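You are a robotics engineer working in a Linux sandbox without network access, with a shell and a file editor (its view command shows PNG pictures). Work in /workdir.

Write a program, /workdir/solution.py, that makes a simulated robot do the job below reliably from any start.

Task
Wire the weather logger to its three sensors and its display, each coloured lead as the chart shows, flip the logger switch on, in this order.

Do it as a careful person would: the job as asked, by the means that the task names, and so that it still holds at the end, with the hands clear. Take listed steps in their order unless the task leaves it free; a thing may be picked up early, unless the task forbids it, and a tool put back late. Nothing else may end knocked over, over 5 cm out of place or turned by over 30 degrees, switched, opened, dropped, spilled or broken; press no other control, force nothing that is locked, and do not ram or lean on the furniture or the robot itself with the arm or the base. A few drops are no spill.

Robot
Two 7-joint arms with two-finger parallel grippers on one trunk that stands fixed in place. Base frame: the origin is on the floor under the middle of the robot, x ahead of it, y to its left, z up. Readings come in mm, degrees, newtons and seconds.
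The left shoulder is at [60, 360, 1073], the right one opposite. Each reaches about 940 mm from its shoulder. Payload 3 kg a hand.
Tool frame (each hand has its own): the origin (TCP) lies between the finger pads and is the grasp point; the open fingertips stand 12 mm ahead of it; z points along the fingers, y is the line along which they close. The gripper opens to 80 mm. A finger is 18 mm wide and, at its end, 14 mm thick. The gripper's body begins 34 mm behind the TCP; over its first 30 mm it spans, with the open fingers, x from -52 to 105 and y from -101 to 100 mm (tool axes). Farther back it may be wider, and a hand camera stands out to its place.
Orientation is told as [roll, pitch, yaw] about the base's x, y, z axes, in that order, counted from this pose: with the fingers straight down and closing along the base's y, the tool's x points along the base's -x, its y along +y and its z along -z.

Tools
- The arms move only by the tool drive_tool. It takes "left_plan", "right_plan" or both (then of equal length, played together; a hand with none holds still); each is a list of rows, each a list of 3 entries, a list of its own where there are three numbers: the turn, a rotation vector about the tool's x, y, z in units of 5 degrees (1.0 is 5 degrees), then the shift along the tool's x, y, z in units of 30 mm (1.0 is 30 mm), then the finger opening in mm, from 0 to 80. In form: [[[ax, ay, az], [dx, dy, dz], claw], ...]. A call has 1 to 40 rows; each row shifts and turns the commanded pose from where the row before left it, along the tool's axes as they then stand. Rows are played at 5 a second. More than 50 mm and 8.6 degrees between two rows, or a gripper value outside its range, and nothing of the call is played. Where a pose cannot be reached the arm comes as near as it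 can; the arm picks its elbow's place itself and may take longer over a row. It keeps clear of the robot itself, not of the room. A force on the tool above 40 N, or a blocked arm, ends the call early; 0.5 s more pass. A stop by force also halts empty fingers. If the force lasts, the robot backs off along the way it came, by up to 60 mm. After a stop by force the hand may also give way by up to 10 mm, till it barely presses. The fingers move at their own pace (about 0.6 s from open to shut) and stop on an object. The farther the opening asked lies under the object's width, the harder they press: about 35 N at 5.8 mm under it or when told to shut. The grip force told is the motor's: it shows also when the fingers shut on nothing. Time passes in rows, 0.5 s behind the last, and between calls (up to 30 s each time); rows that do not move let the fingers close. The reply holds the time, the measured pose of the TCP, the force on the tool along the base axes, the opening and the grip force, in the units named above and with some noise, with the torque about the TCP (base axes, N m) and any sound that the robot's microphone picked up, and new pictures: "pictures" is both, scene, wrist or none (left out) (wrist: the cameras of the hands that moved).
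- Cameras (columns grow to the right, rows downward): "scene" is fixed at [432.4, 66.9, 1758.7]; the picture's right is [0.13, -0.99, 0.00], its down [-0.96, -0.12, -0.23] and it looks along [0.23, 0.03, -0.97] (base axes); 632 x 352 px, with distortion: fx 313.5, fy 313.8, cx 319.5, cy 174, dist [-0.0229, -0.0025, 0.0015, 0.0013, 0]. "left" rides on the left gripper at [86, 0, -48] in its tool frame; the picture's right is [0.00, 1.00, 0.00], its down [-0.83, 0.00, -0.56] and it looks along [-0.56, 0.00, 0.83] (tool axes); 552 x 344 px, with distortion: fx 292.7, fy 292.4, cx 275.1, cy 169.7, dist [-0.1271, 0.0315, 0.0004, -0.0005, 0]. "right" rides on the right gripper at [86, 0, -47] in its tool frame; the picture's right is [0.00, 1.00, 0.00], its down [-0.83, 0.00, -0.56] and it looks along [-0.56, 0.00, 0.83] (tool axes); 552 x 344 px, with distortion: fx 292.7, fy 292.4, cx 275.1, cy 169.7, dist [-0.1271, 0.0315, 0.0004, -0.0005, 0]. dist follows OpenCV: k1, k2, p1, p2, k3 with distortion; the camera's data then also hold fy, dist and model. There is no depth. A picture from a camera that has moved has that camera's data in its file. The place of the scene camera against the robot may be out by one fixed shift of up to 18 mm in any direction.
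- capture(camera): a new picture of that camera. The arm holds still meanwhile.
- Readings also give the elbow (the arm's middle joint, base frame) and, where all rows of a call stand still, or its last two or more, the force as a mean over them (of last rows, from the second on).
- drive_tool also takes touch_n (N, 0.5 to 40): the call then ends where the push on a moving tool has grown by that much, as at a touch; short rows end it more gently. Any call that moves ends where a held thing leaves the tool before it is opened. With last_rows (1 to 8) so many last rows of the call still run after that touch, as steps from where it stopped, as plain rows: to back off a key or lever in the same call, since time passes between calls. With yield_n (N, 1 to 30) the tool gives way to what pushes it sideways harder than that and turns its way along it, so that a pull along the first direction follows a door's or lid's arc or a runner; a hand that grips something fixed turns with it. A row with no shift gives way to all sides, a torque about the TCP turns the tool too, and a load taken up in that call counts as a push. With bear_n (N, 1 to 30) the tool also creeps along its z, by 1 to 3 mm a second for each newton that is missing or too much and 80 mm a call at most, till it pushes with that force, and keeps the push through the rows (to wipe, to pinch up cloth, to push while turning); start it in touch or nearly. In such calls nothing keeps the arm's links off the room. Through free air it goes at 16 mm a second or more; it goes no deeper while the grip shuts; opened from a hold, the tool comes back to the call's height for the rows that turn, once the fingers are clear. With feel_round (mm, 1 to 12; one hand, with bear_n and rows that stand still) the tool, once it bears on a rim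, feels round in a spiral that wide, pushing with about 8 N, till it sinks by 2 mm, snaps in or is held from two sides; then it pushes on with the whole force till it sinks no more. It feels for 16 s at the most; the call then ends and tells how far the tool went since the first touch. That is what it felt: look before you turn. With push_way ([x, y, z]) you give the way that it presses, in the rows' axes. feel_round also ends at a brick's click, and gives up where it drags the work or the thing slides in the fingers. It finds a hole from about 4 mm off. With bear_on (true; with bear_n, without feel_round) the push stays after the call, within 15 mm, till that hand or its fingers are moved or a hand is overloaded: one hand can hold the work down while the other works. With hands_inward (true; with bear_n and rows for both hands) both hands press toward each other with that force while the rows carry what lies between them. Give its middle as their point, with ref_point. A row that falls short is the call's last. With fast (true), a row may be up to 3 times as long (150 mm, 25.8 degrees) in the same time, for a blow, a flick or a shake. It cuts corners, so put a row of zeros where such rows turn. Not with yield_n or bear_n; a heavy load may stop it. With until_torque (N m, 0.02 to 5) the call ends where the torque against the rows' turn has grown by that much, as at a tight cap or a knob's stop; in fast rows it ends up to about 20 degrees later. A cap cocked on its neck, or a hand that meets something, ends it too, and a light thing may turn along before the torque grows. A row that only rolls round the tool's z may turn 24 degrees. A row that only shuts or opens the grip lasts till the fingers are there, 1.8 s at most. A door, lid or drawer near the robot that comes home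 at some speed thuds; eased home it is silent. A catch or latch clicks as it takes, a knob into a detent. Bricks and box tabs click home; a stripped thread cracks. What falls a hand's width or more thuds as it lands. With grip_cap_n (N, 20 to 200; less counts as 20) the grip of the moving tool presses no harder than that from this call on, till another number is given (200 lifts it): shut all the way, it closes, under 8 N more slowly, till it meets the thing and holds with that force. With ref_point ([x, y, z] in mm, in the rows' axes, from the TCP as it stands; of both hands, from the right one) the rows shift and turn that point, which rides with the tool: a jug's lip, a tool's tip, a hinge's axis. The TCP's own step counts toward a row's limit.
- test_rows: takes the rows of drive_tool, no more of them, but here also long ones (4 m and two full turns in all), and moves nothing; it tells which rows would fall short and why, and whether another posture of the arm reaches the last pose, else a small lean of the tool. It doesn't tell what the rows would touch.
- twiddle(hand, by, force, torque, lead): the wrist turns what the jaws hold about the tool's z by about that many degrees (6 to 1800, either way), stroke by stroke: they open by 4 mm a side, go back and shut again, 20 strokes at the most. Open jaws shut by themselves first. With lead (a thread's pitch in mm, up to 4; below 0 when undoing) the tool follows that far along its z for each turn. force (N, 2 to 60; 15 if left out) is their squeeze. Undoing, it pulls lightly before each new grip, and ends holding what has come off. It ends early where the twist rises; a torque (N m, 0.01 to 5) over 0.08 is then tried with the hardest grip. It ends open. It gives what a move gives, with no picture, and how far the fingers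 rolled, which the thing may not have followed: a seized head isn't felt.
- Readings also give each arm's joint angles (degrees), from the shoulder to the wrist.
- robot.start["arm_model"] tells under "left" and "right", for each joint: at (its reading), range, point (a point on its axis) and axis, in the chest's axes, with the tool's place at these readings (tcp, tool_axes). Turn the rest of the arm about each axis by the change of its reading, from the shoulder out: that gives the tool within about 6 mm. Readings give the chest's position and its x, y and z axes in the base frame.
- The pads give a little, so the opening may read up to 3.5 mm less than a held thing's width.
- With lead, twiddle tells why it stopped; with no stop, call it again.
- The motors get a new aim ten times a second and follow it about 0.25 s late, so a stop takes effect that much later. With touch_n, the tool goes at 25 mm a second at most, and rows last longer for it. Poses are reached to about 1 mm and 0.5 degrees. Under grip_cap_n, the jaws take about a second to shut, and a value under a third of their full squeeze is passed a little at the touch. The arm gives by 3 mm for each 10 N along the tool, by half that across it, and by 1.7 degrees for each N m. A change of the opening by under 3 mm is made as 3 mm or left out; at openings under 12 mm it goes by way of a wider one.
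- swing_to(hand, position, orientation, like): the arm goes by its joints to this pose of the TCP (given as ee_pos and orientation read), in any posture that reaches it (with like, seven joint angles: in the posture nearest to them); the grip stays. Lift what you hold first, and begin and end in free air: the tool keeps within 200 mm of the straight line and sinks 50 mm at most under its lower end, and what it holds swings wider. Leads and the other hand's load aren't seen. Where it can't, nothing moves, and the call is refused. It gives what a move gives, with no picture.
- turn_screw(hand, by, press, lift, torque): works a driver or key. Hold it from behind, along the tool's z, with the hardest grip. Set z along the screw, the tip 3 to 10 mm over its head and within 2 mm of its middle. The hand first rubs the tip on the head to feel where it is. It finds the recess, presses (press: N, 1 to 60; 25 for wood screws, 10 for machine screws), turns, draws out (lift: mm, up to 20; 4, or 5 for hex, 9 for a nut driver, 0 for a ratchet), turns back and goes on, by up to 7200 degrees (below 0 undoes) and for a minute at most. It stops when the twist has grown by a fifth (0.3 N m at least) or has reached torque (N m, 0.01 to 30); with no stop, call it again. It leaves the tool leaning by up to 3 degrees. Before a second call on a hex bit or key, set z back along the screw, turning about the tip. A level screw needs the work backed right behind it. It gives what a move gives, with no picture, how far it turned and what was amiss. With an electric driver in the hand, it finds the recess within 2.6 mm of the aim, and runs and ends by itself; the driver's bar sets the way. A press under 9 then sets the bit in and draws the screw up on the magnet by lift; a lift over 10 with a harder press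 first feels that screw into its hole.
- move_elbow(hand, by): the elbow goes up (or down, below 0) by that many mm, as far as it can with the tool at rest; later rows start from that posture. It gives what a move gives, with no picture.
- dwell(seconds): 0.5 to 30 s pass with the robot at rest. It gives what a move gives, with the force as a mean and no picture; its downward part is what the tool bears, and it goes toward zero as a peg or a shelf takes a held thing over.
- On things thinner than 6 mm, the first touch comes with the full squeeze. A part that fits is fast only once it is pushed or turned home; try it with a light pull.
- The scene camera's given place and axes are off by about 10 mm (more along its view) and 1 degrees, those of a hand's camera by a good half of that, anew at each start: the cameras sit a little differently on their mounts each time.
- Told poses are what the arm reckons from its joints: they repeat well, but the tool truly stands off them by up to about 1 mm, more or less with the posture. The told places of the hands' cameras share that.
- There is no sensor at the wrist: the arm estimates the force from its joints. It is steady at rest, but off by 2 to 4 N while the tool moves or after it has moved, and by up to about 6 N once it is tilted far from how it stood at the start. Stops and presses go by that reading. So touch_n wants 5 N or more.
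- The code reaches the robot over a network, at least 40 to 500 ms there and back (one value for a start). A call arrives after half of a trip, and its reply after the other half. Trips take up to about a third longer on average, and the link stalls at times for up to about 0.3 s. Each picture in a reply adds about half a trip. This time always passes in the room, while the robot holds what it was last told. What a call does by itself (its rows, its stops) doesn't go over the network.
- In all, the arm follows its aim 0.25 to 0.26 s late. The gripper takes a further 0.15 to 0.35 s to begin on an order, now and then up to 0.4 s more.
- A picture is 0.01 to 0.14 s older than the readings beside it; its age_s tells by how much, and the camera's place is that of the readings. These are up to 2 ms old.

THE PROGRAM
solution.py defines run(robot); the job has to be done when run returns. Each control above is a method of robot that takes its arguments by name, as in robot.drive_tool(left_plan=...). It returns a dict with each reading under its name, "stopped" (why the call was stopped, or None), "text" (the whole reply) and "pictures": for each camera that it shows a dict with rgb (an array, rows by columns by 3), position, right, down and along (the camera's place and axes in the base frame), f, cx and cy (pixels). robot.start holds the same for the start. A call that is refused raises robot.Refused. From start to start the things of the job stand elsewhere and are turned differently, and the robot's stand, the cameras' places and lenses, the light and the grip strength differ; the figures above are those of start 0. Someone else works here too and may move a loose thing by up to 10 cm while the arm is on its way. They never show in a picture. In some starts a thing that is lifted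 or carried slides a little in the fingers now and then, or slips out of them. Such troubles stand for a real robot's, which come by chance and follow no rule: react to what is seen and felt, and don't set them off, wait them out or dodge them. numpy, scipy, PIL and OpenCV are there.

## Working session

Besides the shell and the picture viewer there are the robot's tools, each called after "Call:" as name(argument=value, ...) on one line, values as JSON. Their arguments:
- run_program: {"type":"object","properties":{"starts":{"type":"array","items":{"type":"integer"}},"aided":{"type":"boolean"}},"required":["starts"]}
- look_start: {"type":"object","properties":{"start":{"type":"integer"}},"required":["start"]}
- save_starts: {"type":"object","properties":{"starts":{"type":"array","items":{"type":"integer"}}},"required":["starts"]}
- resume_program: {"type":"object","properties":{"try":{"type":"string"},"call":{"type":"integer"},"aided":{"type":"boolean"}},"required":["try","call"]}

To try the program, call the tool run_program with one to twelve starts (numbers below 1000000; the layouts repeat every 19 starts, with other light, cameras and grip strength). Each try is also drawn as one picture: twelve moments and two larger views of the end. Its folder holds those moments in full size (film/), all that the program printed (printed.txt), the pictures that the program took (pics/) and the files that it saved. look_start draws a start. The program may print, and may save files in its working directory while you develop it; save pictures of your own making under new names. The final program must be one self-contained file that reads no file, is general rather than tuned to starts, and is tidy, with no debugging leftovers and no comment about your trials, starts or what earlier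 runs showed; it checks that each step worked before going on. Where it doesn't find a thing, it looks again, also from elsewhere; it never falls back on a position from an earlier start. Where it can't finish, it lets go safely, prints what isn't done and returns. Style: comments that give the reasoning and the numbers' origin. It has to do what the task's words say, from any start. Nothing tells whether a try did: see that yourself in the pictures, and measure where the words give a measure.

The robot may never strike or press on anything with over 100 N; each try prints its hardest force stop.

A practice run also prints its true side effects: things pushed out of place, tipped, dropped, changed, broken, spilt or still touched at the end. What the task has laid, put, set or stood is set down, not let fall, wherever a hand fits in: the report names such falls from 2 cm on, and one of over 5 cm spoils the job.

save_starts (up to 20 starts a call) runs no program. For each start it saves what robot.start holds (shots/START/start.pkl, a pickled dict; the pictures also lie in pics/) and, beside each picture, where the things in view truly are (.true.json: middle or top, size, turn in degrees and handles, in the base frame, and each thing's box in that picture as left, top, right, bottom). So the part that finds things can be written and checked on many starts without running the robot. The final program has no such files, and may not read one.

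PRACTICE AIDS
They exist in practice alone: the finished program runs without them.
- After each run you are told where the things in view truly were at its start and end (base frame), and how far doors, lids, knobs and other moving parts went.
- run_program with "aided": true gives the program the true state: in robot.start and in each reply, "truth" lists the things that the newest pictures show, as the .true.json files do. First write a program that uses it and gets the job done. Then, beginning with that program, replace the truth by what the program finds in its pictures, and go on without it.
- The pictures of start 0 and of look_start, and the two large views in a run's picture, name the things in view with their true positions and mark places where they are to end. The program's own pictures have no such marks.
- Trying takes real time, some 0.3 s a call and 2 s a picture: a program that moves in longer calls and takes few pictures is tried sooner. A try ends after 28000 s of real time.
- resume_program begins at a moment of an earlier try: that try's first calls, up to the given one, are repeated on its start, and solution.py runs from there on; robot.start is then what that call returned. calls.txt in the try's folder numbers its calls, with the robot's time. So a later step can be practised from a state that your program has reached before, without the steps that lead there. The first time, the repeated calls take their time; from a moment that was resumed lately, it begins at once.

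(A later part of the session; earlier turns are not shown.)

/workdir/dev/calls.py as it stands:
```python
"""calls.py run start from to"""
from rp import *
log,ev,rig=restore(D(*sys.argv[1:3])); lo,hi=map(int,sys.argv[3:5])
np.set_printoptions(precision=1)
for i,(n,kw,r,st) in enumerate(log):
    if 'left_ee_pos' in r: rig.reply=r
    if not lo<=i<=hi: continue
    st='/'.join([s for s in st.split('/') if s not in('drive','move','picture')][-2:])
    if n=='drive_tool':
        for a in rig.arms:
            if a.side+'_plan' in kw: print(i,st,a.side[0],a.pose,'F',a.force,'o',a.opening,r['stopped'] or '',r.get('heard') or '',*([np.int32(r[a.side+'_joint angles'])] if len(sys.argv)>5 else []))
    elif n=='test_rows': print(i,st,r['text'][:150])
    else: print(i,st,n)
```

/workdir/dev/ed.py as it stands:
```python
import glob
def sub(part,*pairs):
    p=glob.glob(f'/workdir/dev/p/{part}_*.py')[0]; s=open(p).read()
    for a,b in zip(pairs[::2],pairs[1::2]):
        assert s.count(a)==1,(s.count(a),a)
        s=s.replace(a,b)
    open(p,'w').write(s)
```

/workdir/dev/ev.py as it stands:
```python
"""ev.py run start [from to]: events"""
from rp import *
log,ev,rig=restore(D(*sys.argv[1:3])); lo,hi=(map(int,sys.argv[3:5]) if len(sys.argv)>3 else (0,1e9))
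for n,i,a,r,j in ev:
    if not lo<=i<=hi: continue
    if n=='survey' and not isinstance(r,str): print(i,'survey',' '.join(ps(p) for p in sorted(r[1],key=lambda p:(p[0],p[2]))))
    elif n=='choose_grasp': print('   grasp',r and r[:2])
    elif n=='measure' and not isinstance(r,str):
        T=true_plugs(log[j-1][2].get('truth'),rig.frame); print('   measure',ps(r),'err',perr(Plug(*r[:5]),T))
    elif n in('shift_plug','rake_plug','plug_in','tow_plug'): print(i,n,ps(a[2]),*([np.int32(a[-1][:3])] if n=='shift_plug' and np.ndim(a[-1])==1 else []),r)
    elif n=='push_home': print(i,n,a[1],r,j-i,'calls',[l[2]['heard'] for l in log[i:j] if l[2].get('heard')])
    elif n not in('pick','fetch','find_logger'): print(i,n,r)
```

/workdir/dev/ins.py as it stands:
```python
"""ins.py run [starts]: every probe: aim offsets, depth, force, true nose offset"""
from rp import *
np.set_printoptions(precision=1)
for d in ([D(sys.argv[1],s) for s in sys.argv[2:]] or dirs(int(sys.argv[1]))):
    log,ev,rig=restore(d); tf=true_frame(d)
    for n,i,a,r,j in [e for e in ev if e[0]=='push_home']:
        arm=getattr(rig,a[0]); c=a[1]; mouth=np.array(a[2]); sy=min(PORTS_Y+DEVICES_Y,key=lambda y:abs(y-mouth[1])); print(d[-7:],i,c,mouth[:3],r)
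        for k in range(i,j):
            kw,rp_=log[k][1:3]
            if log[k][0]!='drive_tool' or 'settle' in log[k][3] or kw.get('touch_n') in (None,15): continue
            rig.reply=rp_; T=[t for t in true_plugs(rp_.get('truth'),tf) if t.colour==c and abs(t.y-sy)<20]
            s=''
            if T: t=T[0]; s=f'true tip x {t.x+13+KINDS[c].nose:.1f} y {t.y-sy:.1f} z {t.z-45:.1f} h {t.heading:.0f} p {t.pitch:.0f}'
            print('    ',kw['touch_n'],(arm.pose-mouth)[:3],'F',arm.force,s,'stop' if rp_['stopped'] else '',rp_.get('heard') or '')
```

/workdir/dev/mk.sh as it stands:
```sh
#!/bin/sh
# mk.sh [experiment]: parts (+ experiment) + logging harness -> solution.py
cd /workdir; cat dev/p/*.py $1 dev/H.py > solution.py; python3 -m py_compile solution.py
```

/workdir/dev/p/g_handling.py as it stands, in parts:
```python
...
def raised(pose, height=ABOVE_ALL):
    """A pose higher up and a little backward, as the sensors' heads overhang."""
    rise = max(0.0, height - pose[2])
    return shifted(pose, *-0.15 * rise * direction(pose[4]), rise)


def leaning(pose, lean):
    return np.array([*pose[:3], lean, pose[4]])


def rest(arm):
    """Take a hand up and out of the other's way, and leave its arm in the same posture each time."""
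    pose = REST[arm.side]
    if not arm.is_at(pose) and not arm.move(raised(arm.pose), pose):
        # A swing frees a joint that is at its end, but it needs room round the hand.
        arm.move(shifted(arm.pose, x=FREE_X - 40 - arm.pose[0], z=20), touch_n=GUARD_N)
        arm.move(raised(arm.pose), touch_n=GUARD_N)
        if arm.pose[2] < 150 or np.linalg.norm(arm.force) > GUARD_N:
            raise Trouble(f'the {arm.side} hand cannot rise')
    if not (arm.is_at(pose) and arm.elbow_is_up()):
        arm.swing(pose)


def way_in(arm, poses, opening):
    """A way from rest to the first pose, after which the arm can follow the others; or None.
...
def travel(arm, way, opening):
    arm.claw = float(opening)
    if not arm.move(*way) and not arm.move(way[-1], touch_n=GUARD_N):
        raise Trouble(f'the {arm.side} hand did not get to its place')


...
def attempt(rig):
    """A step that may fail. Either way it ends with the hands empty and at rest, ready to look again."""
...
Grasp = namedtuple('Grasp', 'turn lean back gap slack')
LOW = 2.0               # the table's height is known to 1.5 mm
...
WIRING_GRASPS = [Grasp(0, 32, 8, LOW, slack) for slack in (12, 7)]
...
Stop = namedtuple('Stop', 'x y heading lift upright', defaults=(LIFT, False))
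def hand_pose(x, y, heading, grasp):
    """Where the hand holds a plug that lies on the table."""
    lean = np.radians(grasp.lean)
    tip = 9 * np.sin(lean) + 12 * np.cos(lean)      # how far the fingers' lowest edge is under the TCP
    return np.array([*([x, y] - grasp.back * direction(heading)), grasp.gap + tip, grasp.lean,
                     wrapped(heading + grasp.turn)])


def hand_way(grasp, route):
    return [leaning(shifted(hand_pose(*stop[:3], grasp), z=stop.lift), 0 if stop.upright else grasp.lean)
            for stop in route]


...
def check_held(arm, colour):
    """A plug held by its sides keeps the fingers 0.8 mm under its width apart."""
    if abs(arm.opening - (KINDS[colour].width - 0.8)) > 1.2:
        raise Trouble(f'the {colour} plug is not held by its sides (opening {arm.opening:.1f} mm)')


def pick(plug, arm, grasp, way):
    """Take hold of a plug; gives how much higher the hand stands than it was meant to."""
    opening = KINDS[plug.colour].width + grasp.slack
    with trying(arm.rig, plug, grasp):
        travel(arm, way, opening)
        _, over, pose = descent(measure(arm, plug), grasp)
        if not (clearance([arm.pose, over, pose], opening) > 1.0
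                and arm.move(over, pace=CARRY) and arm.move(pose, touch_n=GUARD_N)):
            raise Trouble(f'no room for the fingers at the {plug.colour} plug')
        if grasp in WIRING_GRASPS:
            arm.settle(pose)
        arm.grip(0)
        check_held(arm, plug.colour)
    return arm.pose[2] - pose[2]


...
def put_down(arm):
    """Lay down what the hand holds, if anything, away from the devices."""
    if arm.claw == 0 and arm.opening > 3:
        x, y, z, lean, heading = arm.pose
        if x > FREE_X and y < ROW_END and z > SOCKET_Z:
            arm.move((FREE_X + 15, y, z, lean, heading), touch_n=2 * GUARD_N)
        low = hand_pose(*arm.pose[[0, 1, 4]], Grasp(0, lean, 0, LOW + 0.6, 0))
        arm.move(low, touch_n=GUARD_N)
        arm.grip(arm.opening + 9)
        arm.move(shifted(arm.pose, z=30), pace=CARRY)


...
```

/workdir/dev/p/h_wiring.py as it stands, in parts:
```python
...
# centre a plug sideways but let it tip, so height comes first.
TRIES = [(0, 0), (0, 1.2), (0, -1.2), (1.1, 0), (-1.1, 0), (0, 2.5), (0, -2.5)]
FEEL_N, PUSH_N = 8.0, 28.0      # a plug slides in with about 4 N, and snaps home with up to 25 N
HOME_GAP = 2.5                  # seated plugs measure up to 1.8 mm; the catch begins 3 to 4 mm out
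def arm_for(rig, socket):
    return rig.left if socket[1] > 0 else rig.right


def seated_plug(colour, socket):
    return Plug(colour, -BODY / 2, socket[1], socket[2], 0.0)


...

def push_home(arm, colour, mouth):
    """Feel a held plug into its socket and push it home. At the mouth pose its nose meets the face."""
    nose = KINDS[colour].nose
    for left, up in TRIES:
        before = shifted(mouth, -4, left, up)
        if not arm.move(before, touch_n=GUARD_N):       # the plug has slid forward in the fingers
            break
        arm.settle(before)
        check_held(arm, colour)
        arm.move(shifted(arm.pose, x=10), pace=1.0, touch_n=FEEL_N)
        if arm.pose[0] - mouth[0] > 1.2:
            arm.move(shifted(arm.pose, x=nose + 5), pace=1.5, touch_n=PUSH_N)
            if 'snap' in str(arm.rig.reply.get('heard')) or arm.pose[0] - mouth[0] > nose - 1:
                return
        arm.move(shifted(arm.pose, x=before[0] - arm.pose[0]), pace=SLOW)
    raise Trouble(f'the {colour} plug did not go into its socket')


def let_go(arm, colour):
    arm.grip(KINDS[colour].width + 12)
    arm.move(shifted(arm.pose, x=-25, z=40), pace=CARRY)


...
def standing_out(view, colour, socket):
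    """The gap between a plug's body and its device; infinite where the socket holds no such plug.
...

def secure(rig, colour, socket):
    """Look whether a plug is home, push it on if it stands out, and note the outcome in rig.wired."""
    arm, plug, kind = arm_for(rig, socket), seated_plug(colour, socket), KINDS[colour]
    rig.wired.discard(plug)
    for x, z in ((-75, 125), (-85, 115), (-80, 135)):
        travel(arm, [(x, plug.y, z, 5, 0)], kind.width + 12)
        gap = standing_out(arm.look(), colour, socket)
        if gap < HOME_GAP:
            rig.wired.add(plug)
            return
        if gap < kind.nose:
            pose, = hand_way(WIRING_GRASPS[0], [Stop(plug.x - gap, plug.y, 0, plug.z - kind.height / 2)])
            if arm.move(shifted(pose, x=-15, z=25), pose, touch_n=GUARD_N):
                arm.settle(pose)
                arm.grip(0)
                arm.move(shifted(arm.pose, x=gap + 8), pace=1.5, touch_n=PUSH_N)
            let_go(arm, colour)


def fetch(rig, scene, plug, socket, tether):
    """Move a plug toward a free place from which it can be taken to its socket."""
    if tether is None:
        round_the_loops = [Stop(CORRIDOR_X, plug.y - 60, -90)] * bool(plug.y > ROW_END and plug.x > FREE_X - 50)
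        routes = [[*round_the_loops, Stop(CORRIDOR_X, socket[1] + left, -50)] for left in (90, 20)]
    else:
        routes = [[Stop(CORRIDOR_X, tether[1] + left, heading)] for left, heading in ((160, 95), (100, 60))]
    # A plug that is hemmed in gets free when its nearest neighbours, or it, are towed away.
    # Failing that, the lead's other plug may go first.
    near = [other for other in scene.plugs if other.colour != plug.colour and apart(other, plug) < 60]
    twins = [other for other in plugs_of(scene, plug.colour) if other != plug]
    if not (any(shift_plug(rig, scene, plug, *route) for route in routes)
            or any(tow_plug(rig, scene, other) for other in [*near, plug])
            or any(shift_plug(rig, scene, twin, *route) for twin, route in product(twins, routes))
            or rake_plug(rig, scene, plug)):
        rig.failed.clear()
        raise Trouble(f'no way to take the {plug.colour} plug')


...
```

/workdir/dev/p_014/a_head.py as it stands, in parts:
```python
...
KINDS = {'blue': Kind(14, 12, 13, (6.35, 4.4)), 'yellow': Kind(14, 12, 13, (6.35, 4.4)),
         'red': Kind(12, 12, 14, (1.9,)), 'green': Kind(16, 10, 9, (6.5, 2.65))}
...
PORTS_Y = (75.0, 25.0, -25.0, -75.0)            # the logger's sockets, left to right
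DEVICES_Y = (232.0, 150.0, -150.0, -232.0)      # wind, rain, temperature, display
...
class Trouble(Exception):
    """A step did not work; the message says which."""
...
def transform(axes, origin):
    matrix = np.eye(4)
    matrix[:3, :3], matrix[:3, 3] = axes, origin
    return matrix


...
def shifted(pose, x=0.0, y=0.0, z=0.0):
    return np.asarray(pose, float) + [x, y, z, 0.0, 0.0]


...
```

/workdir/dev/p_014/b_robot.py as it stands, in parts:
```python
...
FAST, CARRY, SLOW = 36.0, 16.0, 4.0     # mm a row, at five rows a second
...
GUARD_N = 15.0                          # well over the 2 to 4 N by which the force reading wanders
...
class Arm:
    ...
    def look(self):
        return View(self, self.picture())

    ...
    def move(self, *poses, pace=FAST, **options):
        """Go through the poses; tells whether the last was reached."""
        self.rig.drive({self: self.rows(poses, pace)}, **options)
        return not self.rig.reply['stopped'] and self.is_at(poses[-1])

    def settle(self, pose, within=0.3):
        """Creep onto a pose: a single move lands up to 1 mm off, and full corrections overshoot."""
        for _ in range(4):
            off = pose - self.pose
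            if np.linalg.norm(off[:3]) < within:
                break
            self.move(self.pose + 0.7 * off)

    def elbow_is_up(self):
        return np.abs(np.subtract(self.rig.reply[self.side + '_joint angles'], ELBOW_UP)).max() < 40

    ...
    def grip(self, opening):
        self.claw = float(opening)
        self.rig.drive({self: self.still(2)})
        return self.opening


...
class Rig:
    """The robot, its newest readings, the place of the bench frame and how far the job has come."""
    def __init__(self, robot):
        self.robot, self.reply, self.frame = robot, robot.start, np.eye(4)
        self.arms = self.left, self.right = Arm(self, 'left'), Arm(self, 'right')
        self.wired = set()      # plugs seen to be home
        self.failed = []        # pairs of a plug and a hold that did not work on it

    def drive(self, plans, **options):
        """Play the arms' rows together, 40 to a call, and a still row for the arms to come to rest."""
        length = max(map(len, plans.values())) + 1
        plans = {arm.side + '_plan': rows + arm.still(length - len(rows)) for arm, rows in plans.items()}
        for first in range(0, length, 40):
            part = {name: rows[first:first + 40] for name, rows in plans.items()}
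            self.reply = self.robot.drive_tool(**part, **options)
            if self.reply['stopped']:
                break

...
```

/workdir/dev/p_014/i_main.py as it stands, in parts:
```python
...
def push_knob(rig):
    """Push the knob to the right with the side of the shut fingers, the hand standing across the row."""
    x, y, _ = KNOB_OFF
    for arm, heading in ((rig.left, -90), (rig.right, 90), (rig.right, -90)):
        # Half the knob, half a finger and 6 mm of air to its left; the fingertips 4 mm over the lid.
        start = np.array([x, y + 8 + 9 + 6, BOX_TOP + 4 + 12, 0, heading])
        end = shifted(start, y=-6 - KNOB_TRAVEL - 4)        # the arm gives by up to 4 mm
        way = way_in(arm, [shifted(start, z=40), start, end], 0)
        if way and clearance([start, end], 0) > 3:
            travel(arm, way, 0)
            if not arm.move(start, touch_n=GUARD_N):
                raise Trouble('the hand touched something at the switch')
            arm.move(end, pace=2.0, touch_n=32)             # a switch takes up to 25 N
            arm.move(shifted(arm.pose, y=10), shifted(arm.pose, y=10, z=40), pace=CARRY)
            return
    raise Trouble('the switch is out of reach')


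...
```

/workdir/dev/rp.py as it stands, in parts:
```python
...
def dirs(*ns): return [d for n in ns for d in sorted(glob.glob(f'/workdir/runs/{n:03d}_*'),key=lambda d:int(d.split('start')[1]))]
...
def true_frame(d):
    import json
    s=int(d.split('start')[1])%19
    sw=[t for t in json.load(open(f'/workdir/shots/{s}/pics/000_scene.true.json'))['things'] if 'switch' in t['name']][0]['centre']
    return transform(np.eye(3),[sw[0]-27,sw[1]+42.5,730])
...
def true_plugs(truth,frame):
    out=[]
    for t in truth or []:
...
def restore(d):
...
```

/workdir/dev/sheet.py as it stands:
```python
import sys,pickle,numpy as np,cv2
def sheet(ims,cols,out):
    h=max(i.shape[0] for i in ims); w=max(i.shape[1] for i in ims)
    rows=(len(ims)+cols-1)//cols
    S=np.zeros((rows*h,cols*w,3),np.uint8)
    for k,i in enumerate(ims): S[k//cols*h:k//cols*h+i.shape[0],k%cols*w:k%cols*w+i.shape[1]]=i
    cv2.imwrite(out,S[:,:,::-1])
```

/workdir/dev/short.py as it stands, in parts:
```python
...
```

```bash
cd /workdir
python3 dev/ins.py 016 97 | cut -c1-130; python3 dev/ev.py 016 97 | grep standing | awk '{printf "%s:%s ", $1,$3}'; echo; python3 dev/calls.py 016 97 435 438 | cut -c1-140
```

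```text
start97 244 red [ -35.  -150.    55.4] None
     8.0 [3.2 0.2 0.3] F [-2.9  2.9  0.2] true tip x 4.0 y -0.5 z 0.0 h 0 p 0  
     28.0 [13.2  0.2 -0.1] F [-3.   2.4  1.8] true tip x 14.0 y -0.5 z 0.0 h 0 p 0 stop snap
start97 277 red [-35.  -75.   56.2] None
     8.0 [ 4.8 -0.  -0.5] F [-2.  1.  0.] true tip x 6.0 y -0.5 z 0.0 h 0 p 1  
     28.0 [13.1  0.3 -0.1] F [-0.9  0.9  1.6] true tip x 14.0 y -0.5 z 0.0 h 0 p 0 stop snap
start97 310 blue [-34.   75.6  55.2] None
     8.0 [ 3.8  0.1 -0.4] F [-2.8 -2.2 -0.9] true tip x 3.5 y -0.5 z -1.0 h 0 p 2  
     28.0 [13.3 -0.2 -0.3] F [-25.9   1.5   4. ] true tip x 12.5 y -0.5 z -1.0 h 0 p 2  snap
start97 343 blue [-34.  150.4  55.5] None
     8.0 [ 4.7 -0.  -0.2] F [-0.7 -0.1  0.3] true tip x 4.5 y -0.5 z 0.0 h 0 p 1  
     28.0 [13.7 -0.   0. ] F [0.3 0.  0.9] true tip x 12.5 y -0.5 z 0.0 h 0 p 1 stop snap
start97 377 yellow [-34.   25.6  55.6] None
     8.0 [ 4.1 -0.5  0.6] F [-0.5 -1.6 -0.8] true tip x 6.5 y -0.5 z 0.0 h 0 p 0  
     28.0 [11.8 -0.2  0.4] F [ 3.6 -2.6 -2.5] true tip x 12.5 y -0.5 z 0.0 h 0 p 0 stop snap
start97 429 yellow [-34.  232.6  55.5] EXC the yellow plug did not go into its socket
     8.0 [ 2.   0.2 -0.9] F [ 2.2 -1.6 -2.6] true tip x 4.5 y -0.5 z -2.0 h 0 p 6 stop 
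     28.0 [10.5 -0.1  0.4] F [-22.4   0.4   3. ] true tip x 8.5 y -0.5 z -1.0 h 0 p 3  
start97 465 yellow [-34.  232.6  55.6] None
     8.0 [4.1 0.4 0.1] F [ 0.8 -0.6  0.7] true tip x 5.5 y -0.5 z 0.0 h 0 p 0  
     28.0 [12.   0.1  0.1] F [ 0.7 -1.6 -0.1] true tip x 12.5 y -0.5 z 0.0 h 0 p 0 stop snap
start97 521 green [ -30.  -232.    56.6] None
     8.0 [ 1.5 -0.  -0.2] F [ 0.6  2.  -1.1] true tip x 2.5 y -0.5 z 0.0 h 0 p 1 stop 
     28.0 [ 8.3  0.4 -0.2] F [-18.    1.    2.3] true tip x 8.5 y -0.5 z 0.0 h 0 p 1  snap
start97 555 green [-30.  -24.8  56.3] None
     8.0 [ 1.7 -0.  -0.2] F [ 0.2  1.4 -0.4] true tip x 2.5 y -0.5 z -1.0 h 0 p 3 stop 
     28.0 [ 6.3  0.5 -0.9] F [-21.   -3.6   0.7] true tip x 4.5 y -0.5 z -2.0 h 0 p 6  
     8.0 [3.6 0.1 0.7] F [ 0.4  0.7 -0.5] true tip x 2.5 y -0.5 z -1.0 h 1 p 2 stop 
     28.0 [ 8.6  0.5 -0.5] F [-22.4  -2.2   1.4] true tip x 4.5 y -0.5 z -2.0 h 0 p 5  
255:0.25 288:0.25 321:-0.5 354:-0.0 387:-0.5 476:0.5 532:-0.0 574:5.75 585:5.75 596:5.25 627:5.5 638:5.75 647:4.25 676:4.75 687:4.5 698:4.5 724:4.5 735:4.75 746:4.25 780:3.75 791:4.0 802:3.25 832:3.75 843:3.5 851:3.25 880:3.25 887:3.0 898:2.5 928:2.25 932:-0.0 934:-1.0 936:-0.75 938:-0.0 942:2.25 944:-0.25 946:0.25 948:0.25 
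435 plug_in/push_home l [-23.5 232.5  55.9  31.3  -0.1] F [-22.4   0.4   3. ] o 12.9  
436 plug_in/push_home l [-25.8 232.5  55.9  32.6   0.1] F [ 7.4 -1.9 -1.1] o 12.9  
437 plug_in/push_home l [-41.1 232.9  56.   31.7  -0.2] F [ 2.2 -3.  -0.9] o 12.9  
438 attempt/put_down l [-119.9  232.2   56.8   31.5    0.1] F [ 3.4 -0.3 -1.4] o 12.9  
```

```bash
cd /workdir/dev; cat > ins2.py <<'EOF'
"""ins2.py runs: insertion statistics"""
from rp import *
from collections import defaultdict, Counter
from multiprocessing import Pool
def one(d):
    log,ev,rig=restore(d); tf=true_frame(d); R=[]
    for n,i,a,r,j in [e for e in ev if e[0]=='push_home']:
        c=a[1]; mouth=np.array(a[2]); sy=min(PORTS_Y+DEVICES_Y,key=lambda y:abs(y-mouth[1]))
        def tp(k):
            T=[t for t in true_plugs(log[k][2].get('truth'),tf) if t.colour==c and abs(t.y-sy)<20]; return T[0] if T else None
        F=[k for k in range(i,j) if log[k][1].get('touch_n')==8]; P=[k for k in range(i,j) if log[k][1].get('touch_n')==28]
        if not F or not P or not tp(F[0]-1) or not tp(P[-1]) or not tp(F[0]): continue
        sn=[log[k][1].get('touch_n') for k in range(i,j) if 'snap' in str(log[k][2].get('heard'))]
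        R.append((d[14:17],c,tp(F[0]-1).pitch,tp(F[0]-1).z-45,tp(F[0]).pitch,tp(P[0]).pitch,len(F),len(P),tuple(sn),tp(P[-1]).x+13>-1.2))
    return R,[(e[2][1],e[3]) for e in ev if e[0]=='standing_out' and not isinstance(e[3],str) and e[3]<2.5]
with Pool(4) as P: X=P.map(one,dirs(*map(int,sys.argv[1:])))
R=[r for x,_ in X for r in x]; G=[g for _,x in X for g in x]
for late in (0,1):
  for c in KINDS:
    A=np.array([r[2:8] for r in R if r[1]==c and (int(r[0])>=15)==late],float)
    if len(A): print(late,c,len(A),'p0,z0,pfeel,ppush,feels,pushes',A.mean(0),'sd',A.std(0)[:4],'pfeel range',A[:,2].min(),A[:,2].max())
print(Counter((r[8],bool(r[9])) for r in R))
for c in KINDS: print(c,np.percentile([g for k,g in G if k==c],[0,10,50,90,97,100]))
EOF
python3 ins2.py 11 13 14 15 16
```

```text
0 blue 24 p0,z0,pfeel,ppush,feels,pushes [ 0.    0.   -0.04 -0.12  1.    1.  ] sd [0.29 0.58 0.35 0.44] pfeel range -1.0 1.0
0 yellow 26 p0,z0,pfeel,ppush,feels,pushes [0.85 0.27 0.23 0.23 1.15 1.15] sd [2.03 0.59 0.97 0.75] pfeel range -1.0 3.0
0 red 25 p0,z0,pfeel,ppush,feels,pushes [0.28 0.2  0.24 0.24 1.04 1.  ] sd [0.96 0.63 0.81 0.59] pfeel range -1.0 3.0
0 green 26 p0,z0,pfeel,ppush,feels,pushes [ 0.    0.04 -0.27 -0.38  1.    1.  ] sd [0.28 0.44 0.65 0.84] pfeel range -1.0 2.0
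1 blue 20 p0,z0,pfeel,ppush,feels,pushes [ 0.25 -0.1   0.    0.05  1.    1.  ] sd [0.89 0.54 0.71 0.59] pfeel range -1.0 2.0
1 yellow 17 p0,z0,pfeel,ppush,feels,pushes [ 0.47 -0.12  0.29  0.06  1.    1.  ] sd [1.88 0.58 1.52 0.87] pfeel range -1.0 6.0
1 red 20 p0,z0,pfeel,ppush,feels,pushes [ 0.25 -0.05  0.3   0.3   1.4   1.  ] sd [0.7  0.5  0.78 0.64] pfeel range -1.0 3.0
1 green 16 p0,z0,pfeel,ppush,feels,pushes [ 0.44 -0.06  0.44  0.69  1.19  1.12] sd [1.17 0.83 1.73 2.28] pfeel range -3.0 3.0
Counter({((28,), True): 171, ((), False): 2, ((28, 28, 28), True): 1})
blue [-2.75 -1.25 -0.25  0.75  1.    2.  ]
yellow [-1.5  -0.32  0.38  1.25  1.5   2.  ]
red [-1.25 -0.25  0.5   1.25  1.47  1.5 ]
green [-0.75 -0.5  -0.    0.75  1.74  2.25]
```

```bash
cd /workdir/dev && cat > t2.py <<'EOF'
from ed import sub
sub('b','''    def elbow_is_up(self):''','''    def push(self, *poses, force):
        """Press slowly through poses, then take the load off: the arm gives, so its aim has run ahead of it."""
        self.move(*poses, pace=1.5, touch_n=force)
        if not self.rig.reply['stopped']:
            self.move(2 * self.pose - poses[-1], pace=SLOW)

    def elbow_is_up(self):''',
"""        self.failed = []        # pairs of a plug and a hold that did not work on it
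""","""        self.failed = []        # pairs of a plug and a hold that did not work on it
        self.snaps = 0          # how often a plug was heard to snap home
""",
"""            self.reply = self.robot.drive_tool(**part, **options)
""","""            self.reply = self.robot.drive_tool(**part, **options)
            self.snaps += 'snap' in str(self.reply.get('heard'))
""")
sub('g','''def rest(arm):''','''def landing(pose):
    """The last 5 mm down to a pose, a row for each, so that the table is not met with a knock."""
    return [shifted(pose, z=z) for z in range(5, -1, -1)]


def rest(arm):''',
"and arm.move(pose, touch_n=GUARD_N)):\n            raise Trouble(f'no room","and arm.move(*landing(pose), touch_n=GUARD_N)):\n            raise Trouble(f'no room",
"""        low = hand_pose(*arm.pose[[0, 1, 4]], Grasp(0, lean, 0, LOW + 0.6, 0))
        arm.move(low, touch_n=GUARD_N)
""","""        for share in (1, 0.5):      # near its shoulder the wrist doesn't bend far enough for the full lean
            low = hand_pose(*arm.pose[[0, 1, 4]], Grasp(0, share * lean, 0, LOW + 0.6, 0))
            if arm.move(*landing(low), touch_n=GUARD_N) or arm.rig.reply['stopped']:
                break
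""")
s=open('p/h_wiring.py').read()
a=s.index('def push_home('); b=s.index('def let_go(')
s=s[:a]+'''def press_in(arm, depth):
    """Push a plug on from its socket's mouth; tells whether it snapped home.

    One that has tipped in the fingers wedges, and comes free as its tail is lifted or lowered under the push.
    The arm gives by 1 mm for each 3 N, so 6 mm make a firm push that doesn't end the move.
    """
    snaps = arm.rig.snaps
    for up in (0, 2, 2, -6):
        arm.push(*(shifted(arm.pose, x=x, z=z) for x, z in ((6, 0), (6, up), (depth + 6, up))), force=PUSH_N)
        if arm.rig.snaps > snaps:
            return True
    return False


def push_home(arm, colour, mouth):
    """Feel a held plug into its socket and push it home. At the mouth pose its nose meets the face."""
    snaps = arm.rig.snaps
    for left, up in TRIES:
        before = shifted(mouth, -4, left, up)
        if not arm.move(before, touch_n=GUARD_N):       # the plug has slid forward in the fingers
            break
        arm.settle(before)
        check_held(arm, colour)
        arm.move(shifted(arm.pose, x=10), pace=1.0, touch_n=FEEL_N)
        if arm.pose[0] - mouth[0] > 1.2:
            check_held(arm, colour)
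            if arm.rig.snaps > snaps or press_in(arm, KINDS[colour].nose):
                return
            break
        arm.move(shifted(arm.pose, x=before[0] - arm.pose[0]), pace=SLOW)
    raise Trouble(f'the {colour} plug did not go into its socket')


'''+s[b:]
a=s.index('def secure('); b=s.index('def fetch(')
s=s[:a]+'''def look_for_gap(arm, colour, socket):
    """How far a plug stands out; it is looked at from more places unless it shows to be home."""
    gap = np.inf
    for x, z in ((-75, 125), (-85, 115), (-80, 135)):
        if gap >= HOME_GAP:
            travel(arm, [(x, socket[1], z, 5, 0)], KINDS[colour].width + 12)
            gap = min(gap, standing_out(arm.look(), colour, socket))
    return gap


def secure(rig, colour, socket):
    """Look whether a plug is home, push it on if it stands out, and note the outcome in rig.wired."""
    arm, plug, kind = arm_for(rig, socket), seated_plug(colour, socket), KINDS[colour]
    rig.wired.discard(plug)
    gap = look_for_gap(arm, colour, socket)
    if HOME_GAP <= gap < kind.nose + 2:
        pose, = hand_way(WIRING_GRASPS[0], [Stop(plug.x - gap, plug.y, 0, plug.z - kind.height / 2)])
        if not arm.move(shifted(pose, x=-15, z=25), pose, touch_n=GUARD_N):
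            raise Trouble(f'no room for the fingers at the {colour} plug')
        arm.settle(pose)
        arm.grip(0)
        check_held(arm, colour)
        if not press_in(arm, kind.nose + 2):
            raise Trouble(f'the {colour} plug sticks, and has to come out again')
        let_go(arm, colour)
        gap = look_for_gap(arm, colour, socket)
    if gap < HOME_GAP:
        rig.wired.add(plug)


'''+s[b:]
open('p/h_wiring.py','w').write(s)
sub('h',"(0, 2.5), (0, -2.5)]","(0, 2.5), (0, -2.5), (2.3, 0), (-2.3, 0)]")
sub('i',"""            arm.move(end, pace=2.0, touch_n=32)             # a switch takes up to 25 N
""","""            arm.push(end, force=32)                         # a switch takes up to 25 N
""")
EOF
python3 t2.py; cat > e10.py <<'EOF'


def run(robot):
    global _RIG
    rig = _RIG = Rig(robot); rig.frame = transform(np.eye(3), [650, 32, 730])
    for arm in rig.arms: rest(arm)
    for s, *p in (('l',376,151,747,32,-68),('l',486,225,745,32,8),('l',530,264,748,32,0),('l',620,821,747,30,-90),('l',377,417,747,32,-86),('l',360,310,747,32,-86),('r',380,-18,747,32,-60),('r',380,-200,747,32,-65),('r',378,65,746,32,117),('l',367,365,747,32,120),('l',370,200,747,32,120),('l',380,77,747,32,-90),('l',380,300,747,32,-90)):
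        arm = rig.left if s == 'l' else rig.right
        pose = np.array(p, float) - [650, 32, 730, 0, 0]; top = leaning(shifted(pose, z=80), 0)
        print(s, p, ''.join('y' if way_in(arm, [top, shifted(pose, z=25), pose, shifted(pose, z=-m)], 26) else '-' for m in (0, 5, 10, 20, 30, 45)),
              ''.join('y' if way_in(arm, [top, *(leaning(q, pose[3] + m) for q in (shifted(pose, z=25), pose))], 26) else '-' for m in (2, 4, 6, 9)))
EOF
cd ..; sh dev/mk.sh dev/e10.py
```

```text
(no output)
```

Call:
run_program(starts=[91], aided=true)

```text
start 91: the program ran to its end; ended at 22 s after 141 calls; force stops 0; side effects: none; picture: runs/017_start91/film.png
truly, at the start (base frame, mm): blue lead middle [450.0, 40.0, 733.0]; blue plug middle [478.0, 242.0, 736.0], turned -8.0 degrees; blue plug middle [423.0, -161.0, 736.0], turned 172.0 degrees; red lead middle [526.0, 92.0, 733.0]; red plug middle [547.0, 295.0, 736.0], turned -6.0 degrees; red plug middle [505.0, -111.0, 736.0], turned 174.0 degrees; yellow lead middle [623.0, 158.0, 734.0]; yellow plug middle [634.0, 361.0, 736.0], turned -5.0 degrees; yellow plug middle [614.0, -45.0, 736.0], turned 177.0 degrees; green lead middle [601.0, 73.0, 733.0]; green plug middle [604.0, 274.0, 735.0], turned -1.0 degrees; green plug middle [596.0, -129.0, 735.0], turned 179.0 degrees; logger switch middle [677.0, -10.0, 815.0], slid to 0.0 (shut 0.0, open 22.0)
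truly, at the end (base frame, mm): blue lead middle [450.0, 40.0, 733.0]; blue plug middle [478.0, 242.0, 736.0], turned -8.0 degrees; blue plug middle [423.0, -161.0, 736.0], turned 172.0 degrees; red lead middle [526.0, 92.0, 733.0]; red plug middle [547.0, 295.0, 736.0], turned -6.0 degrees; red plug middle [505.0, -111.0, 736.0], turned 174.0 degrees; yellow lead middle [623.0, 158.0, 734.0]; yellow plug middle [634.0, 361.0, 736.0], turned -5.0 degrees; yellow plug middle [614.0, -45.0, 736.0], turned 177.0 degrees; green lead middle [601.0, 73.0, 733.0]; green plug middle [604.0, 274.0, 735.0], turned -1.0 degrees; green plug middle [596.0, -129.0, 735.0], turned 179.0 degrees; logger switch middle [677.0, -10.0, 815.0], slid to 0.0 (shut 0.0, open 22.0)
truly, parts that move: logger switch slides from 0 (shut) to 22 (open) mm: 0 at the start, 0 to 0 on the way, 0 at the end
l [376, 151, 747, 32, -68] yyyyyy yyyy
l [486, 225, 745, 32, 8] yyyyyy yyyy
l [530, 264, 748, 32, 0] yyyyyy yyyy
l [620, 821, 747, 30, -90] y----- ----
l [377, 417, 747, 32, -86] yyyyyy yyyy
l [360, 310, 747, 32, -86] yyyyyy yyyy
r [380, -18, 747, 32, -60] yyyyyy yyyy
r [380, -200, 747, 32, -65] yyyyyy yyyy
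r [378, 65, 746, 32, 117] yyyyyy yyyy
l [367, 365, 747, 32, 120] yyyyyy yyyy
l [370, 200, 747, 32, 120] yyyyyy yyyy
l [380, 77, 747, 32, -90] yyyyyy yyyy
l [380, 300, 747, 32, -90] yyyyyy yyyy
```

```bash
cd /workdir && cat > dev/e10.py <<'EOF'


def run(robot):
    global _RIG
    rig = _RIG = Rig(robot); rig.frame = transform(np.eye(3), [650, 32, 730]); arm = rig.left
    for a in rig.arms: rest(a)
    def say(t): print('  ', t, round(np.linalg.norm((arm.pose - pose)[:3]), 1), np.int32(rig.reply['left_joint angles']).tolist(), (rig.reply['stopped'] or '')[:40])
    for p in ((376,569,749,32,68),(486,495,749,32,-8),(530,456,749,32,0),(440,400,749,32,0)):
      for mode in ('plain', 'elbow'):
        pose = np.array(p, float) - [650, 32, 730, 0, 0]; top = leaning(shifted(pose, z=80), 0); print(p, mode)
        with attempt(rig):
            travel(arm, [raised(top), top], 26); arm.move(shifted(pose, z=25), pace=CARRY); say('over')
            if mode == 'plain':
                arm.move(*landing(pose), pace=2.0); say('plain')
            else:
                rig.reply = robot.move_elbow(hand='left', by=-100); say('elbow')
                arm.move(*landing(pose), touch_n=15); say('guard')
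            arm.move(shifted(pose, z=22), leaning(shifted(pose, z=39), 0), pace=CARRY)
EOF
sh dev/mk.sh dev/e10.py
```

```text
(no output)
```

Call:
run_program(starts=[91], aided=true)

```text
start 91: the program ran to its end; ended at 145 s after 51 calls; force stops 0; side effects: none; picture: runs/018_start91/film.png
truly, at the start (base frame, mm): blue lead middle [450.0, 40.0, 733.0]; blue plug middle [478.0, 242.0, 736.0], turned -8.0 degrees; blue plug middle [423.0, -161.0, 736.0], turned 172.0 degrees; red lead middle [526.0, 92.0, 733.0]; red plug middle [547.0, 295.0, 736.0], turned -6.0 degrees; red plug middle [505.0, -111.0, 736.0], turned 174.0 degrees; yellow lead middle [623.0, 158.0, 734.0]; yellow plug middle [634.0, 361.0, 736.0], turned -5.0 degrees; yellow plug middle [614.0, -45.0, 736.0], turned 177.0 degrees; green lead middle [601.0, 73.0, 733.0]; green plug middle [604.0, 274.0, 735.0], turned -1.0 degrees; green plug middle [596.0, -129.0, 735.0], turned 179.0 degrees; logger switch middle [677.0, -10.0, 815.0], slid to 0.0 (shut 0.0, open 22.0)
truly, at the end (base frame, mm): blue lead middle [450.0, 40.0, 733.0]; blue plug middle [478.0, 242.0, 736.0], turned -8.0 degrees; blue plug middle [423.0, -161.0, 736.0], turned 172.0 degrees; red lead middle [526.0, 92.0, 733.0]; red plug middle [547.0, 295.0, 736.0], turned -6.0 degrees; red plug middle [505.0, -111.0, 736.0], turned 174.0 degrees; yellow lead middle [623.0, 158.0, 734.0]; yellow plug middle [634.0, 361.0, 736.0], turned -5.0 degrees; yellow plug middle [614.0, -45.0, 736.0], turned 177.0 degrees; green lead middle [601.0, 73.0, 733.0]; green plug middle [604.0, 274.0, 735.0], turned -1.0 degrees; green plug middle [596.0, -129.0, 735.0], turned 179.0 degrees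; logger switch middle [677.0, -10.0, 815.0], slid to 0.0 (shut 0.0, open 22.0)
truly, parts that move: logger switch slides from 0 (shut) to 22 (open) mm: 0 at the start, 0 to 0 on the way, 0 at the end
(376, 569, 749, 32, 68) plain
   over 24.5 [33, 44, -51, 165, -9, -32, 73] 
   plain 15.4 [32, 45, -48, 164, -5, -32, 71] 
(376, 569, 749, 32, 68) elbow
   over 24.7 [50, 50, -52, 145, 146, 9, -65] 
   elbow 25.0 [68, 68, -57, 152, 128, 26, -30] 
   guard 0.6 [66, 72, -53, 149, 131, 27, -30] 
(486, 495, 749, 32, -8) plain
   over 25.7 [-75, 45, 51, 154, 19, -32, -68] 
   plain 5.5 [-62, 42, 35, 153, -1, -32, -46] 
(486, 495, 749, 32, -8) elbow
   over 24.8 [-74, 46, 51, 154, 21, -32, -69] 
   elbow 24.6 [-75, 46, 51, 154, 20, -33, -69] 
   guard 6.5 [-66, 43, 38, 154, 3, -32, -52] 
(530, 456, 749, 32, 0) plain
   over 25.5 [38, 34, -41, 137, 135, 24, -124] 
   plain 0.7 [37, 39, -40, 135, 138, 27, -125] 
(530, 456, 749, 32, 0) elbow
   over 25.1 [39, 35, -42, 137, 134, 25, -122] 
   elbow 25.2 [67, 61, -63, 142, 132, 47, -96] 
   guard 0.7 [64, 64, -60, 140, 136, 48, -97] 
(440, 400, 749, 32, 0) plain
   over 24.5 [75, 44, -60, 155, 144, 37, -111] 
   plain 0.5 [72, 48, -56, 153, 148, 40, -111] 
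(440, 400, 749, 32, 0) elbow
   over 25.2 [76, 44, -60, 155, 144, 36, -111] 
   elbow 25.2 [90, 65, -64, 158, 143, 50, -89] 
   guard 0.9 [87, 67, -59, 156, 148, 51, -91]
```

```bash
cd /workdir && wc -l dev/p/*.py && cat dev/mk.sh
```

```text
   99 dev/p/a_head.py
  190 dev/p/b_robot.py
   32 dev/p/c_colour.py
  208 dev/p/d_bench.py
   48 dev/p/e_space.py
  119 dev/p/f_leads.py
  423 dev/p/g_handling.py
  209 dev/p/h_wiring.py
   57 dev/p/i_main.py
 1385 total
#!/bin/sh
# mk.sh [experiment]: parts (+ experiment) + logging harness -> solution.py
cd /workdir; cat dev/p/*.py $1 dev/H.py > solution.py; python3 -m py_compile solution.py
```

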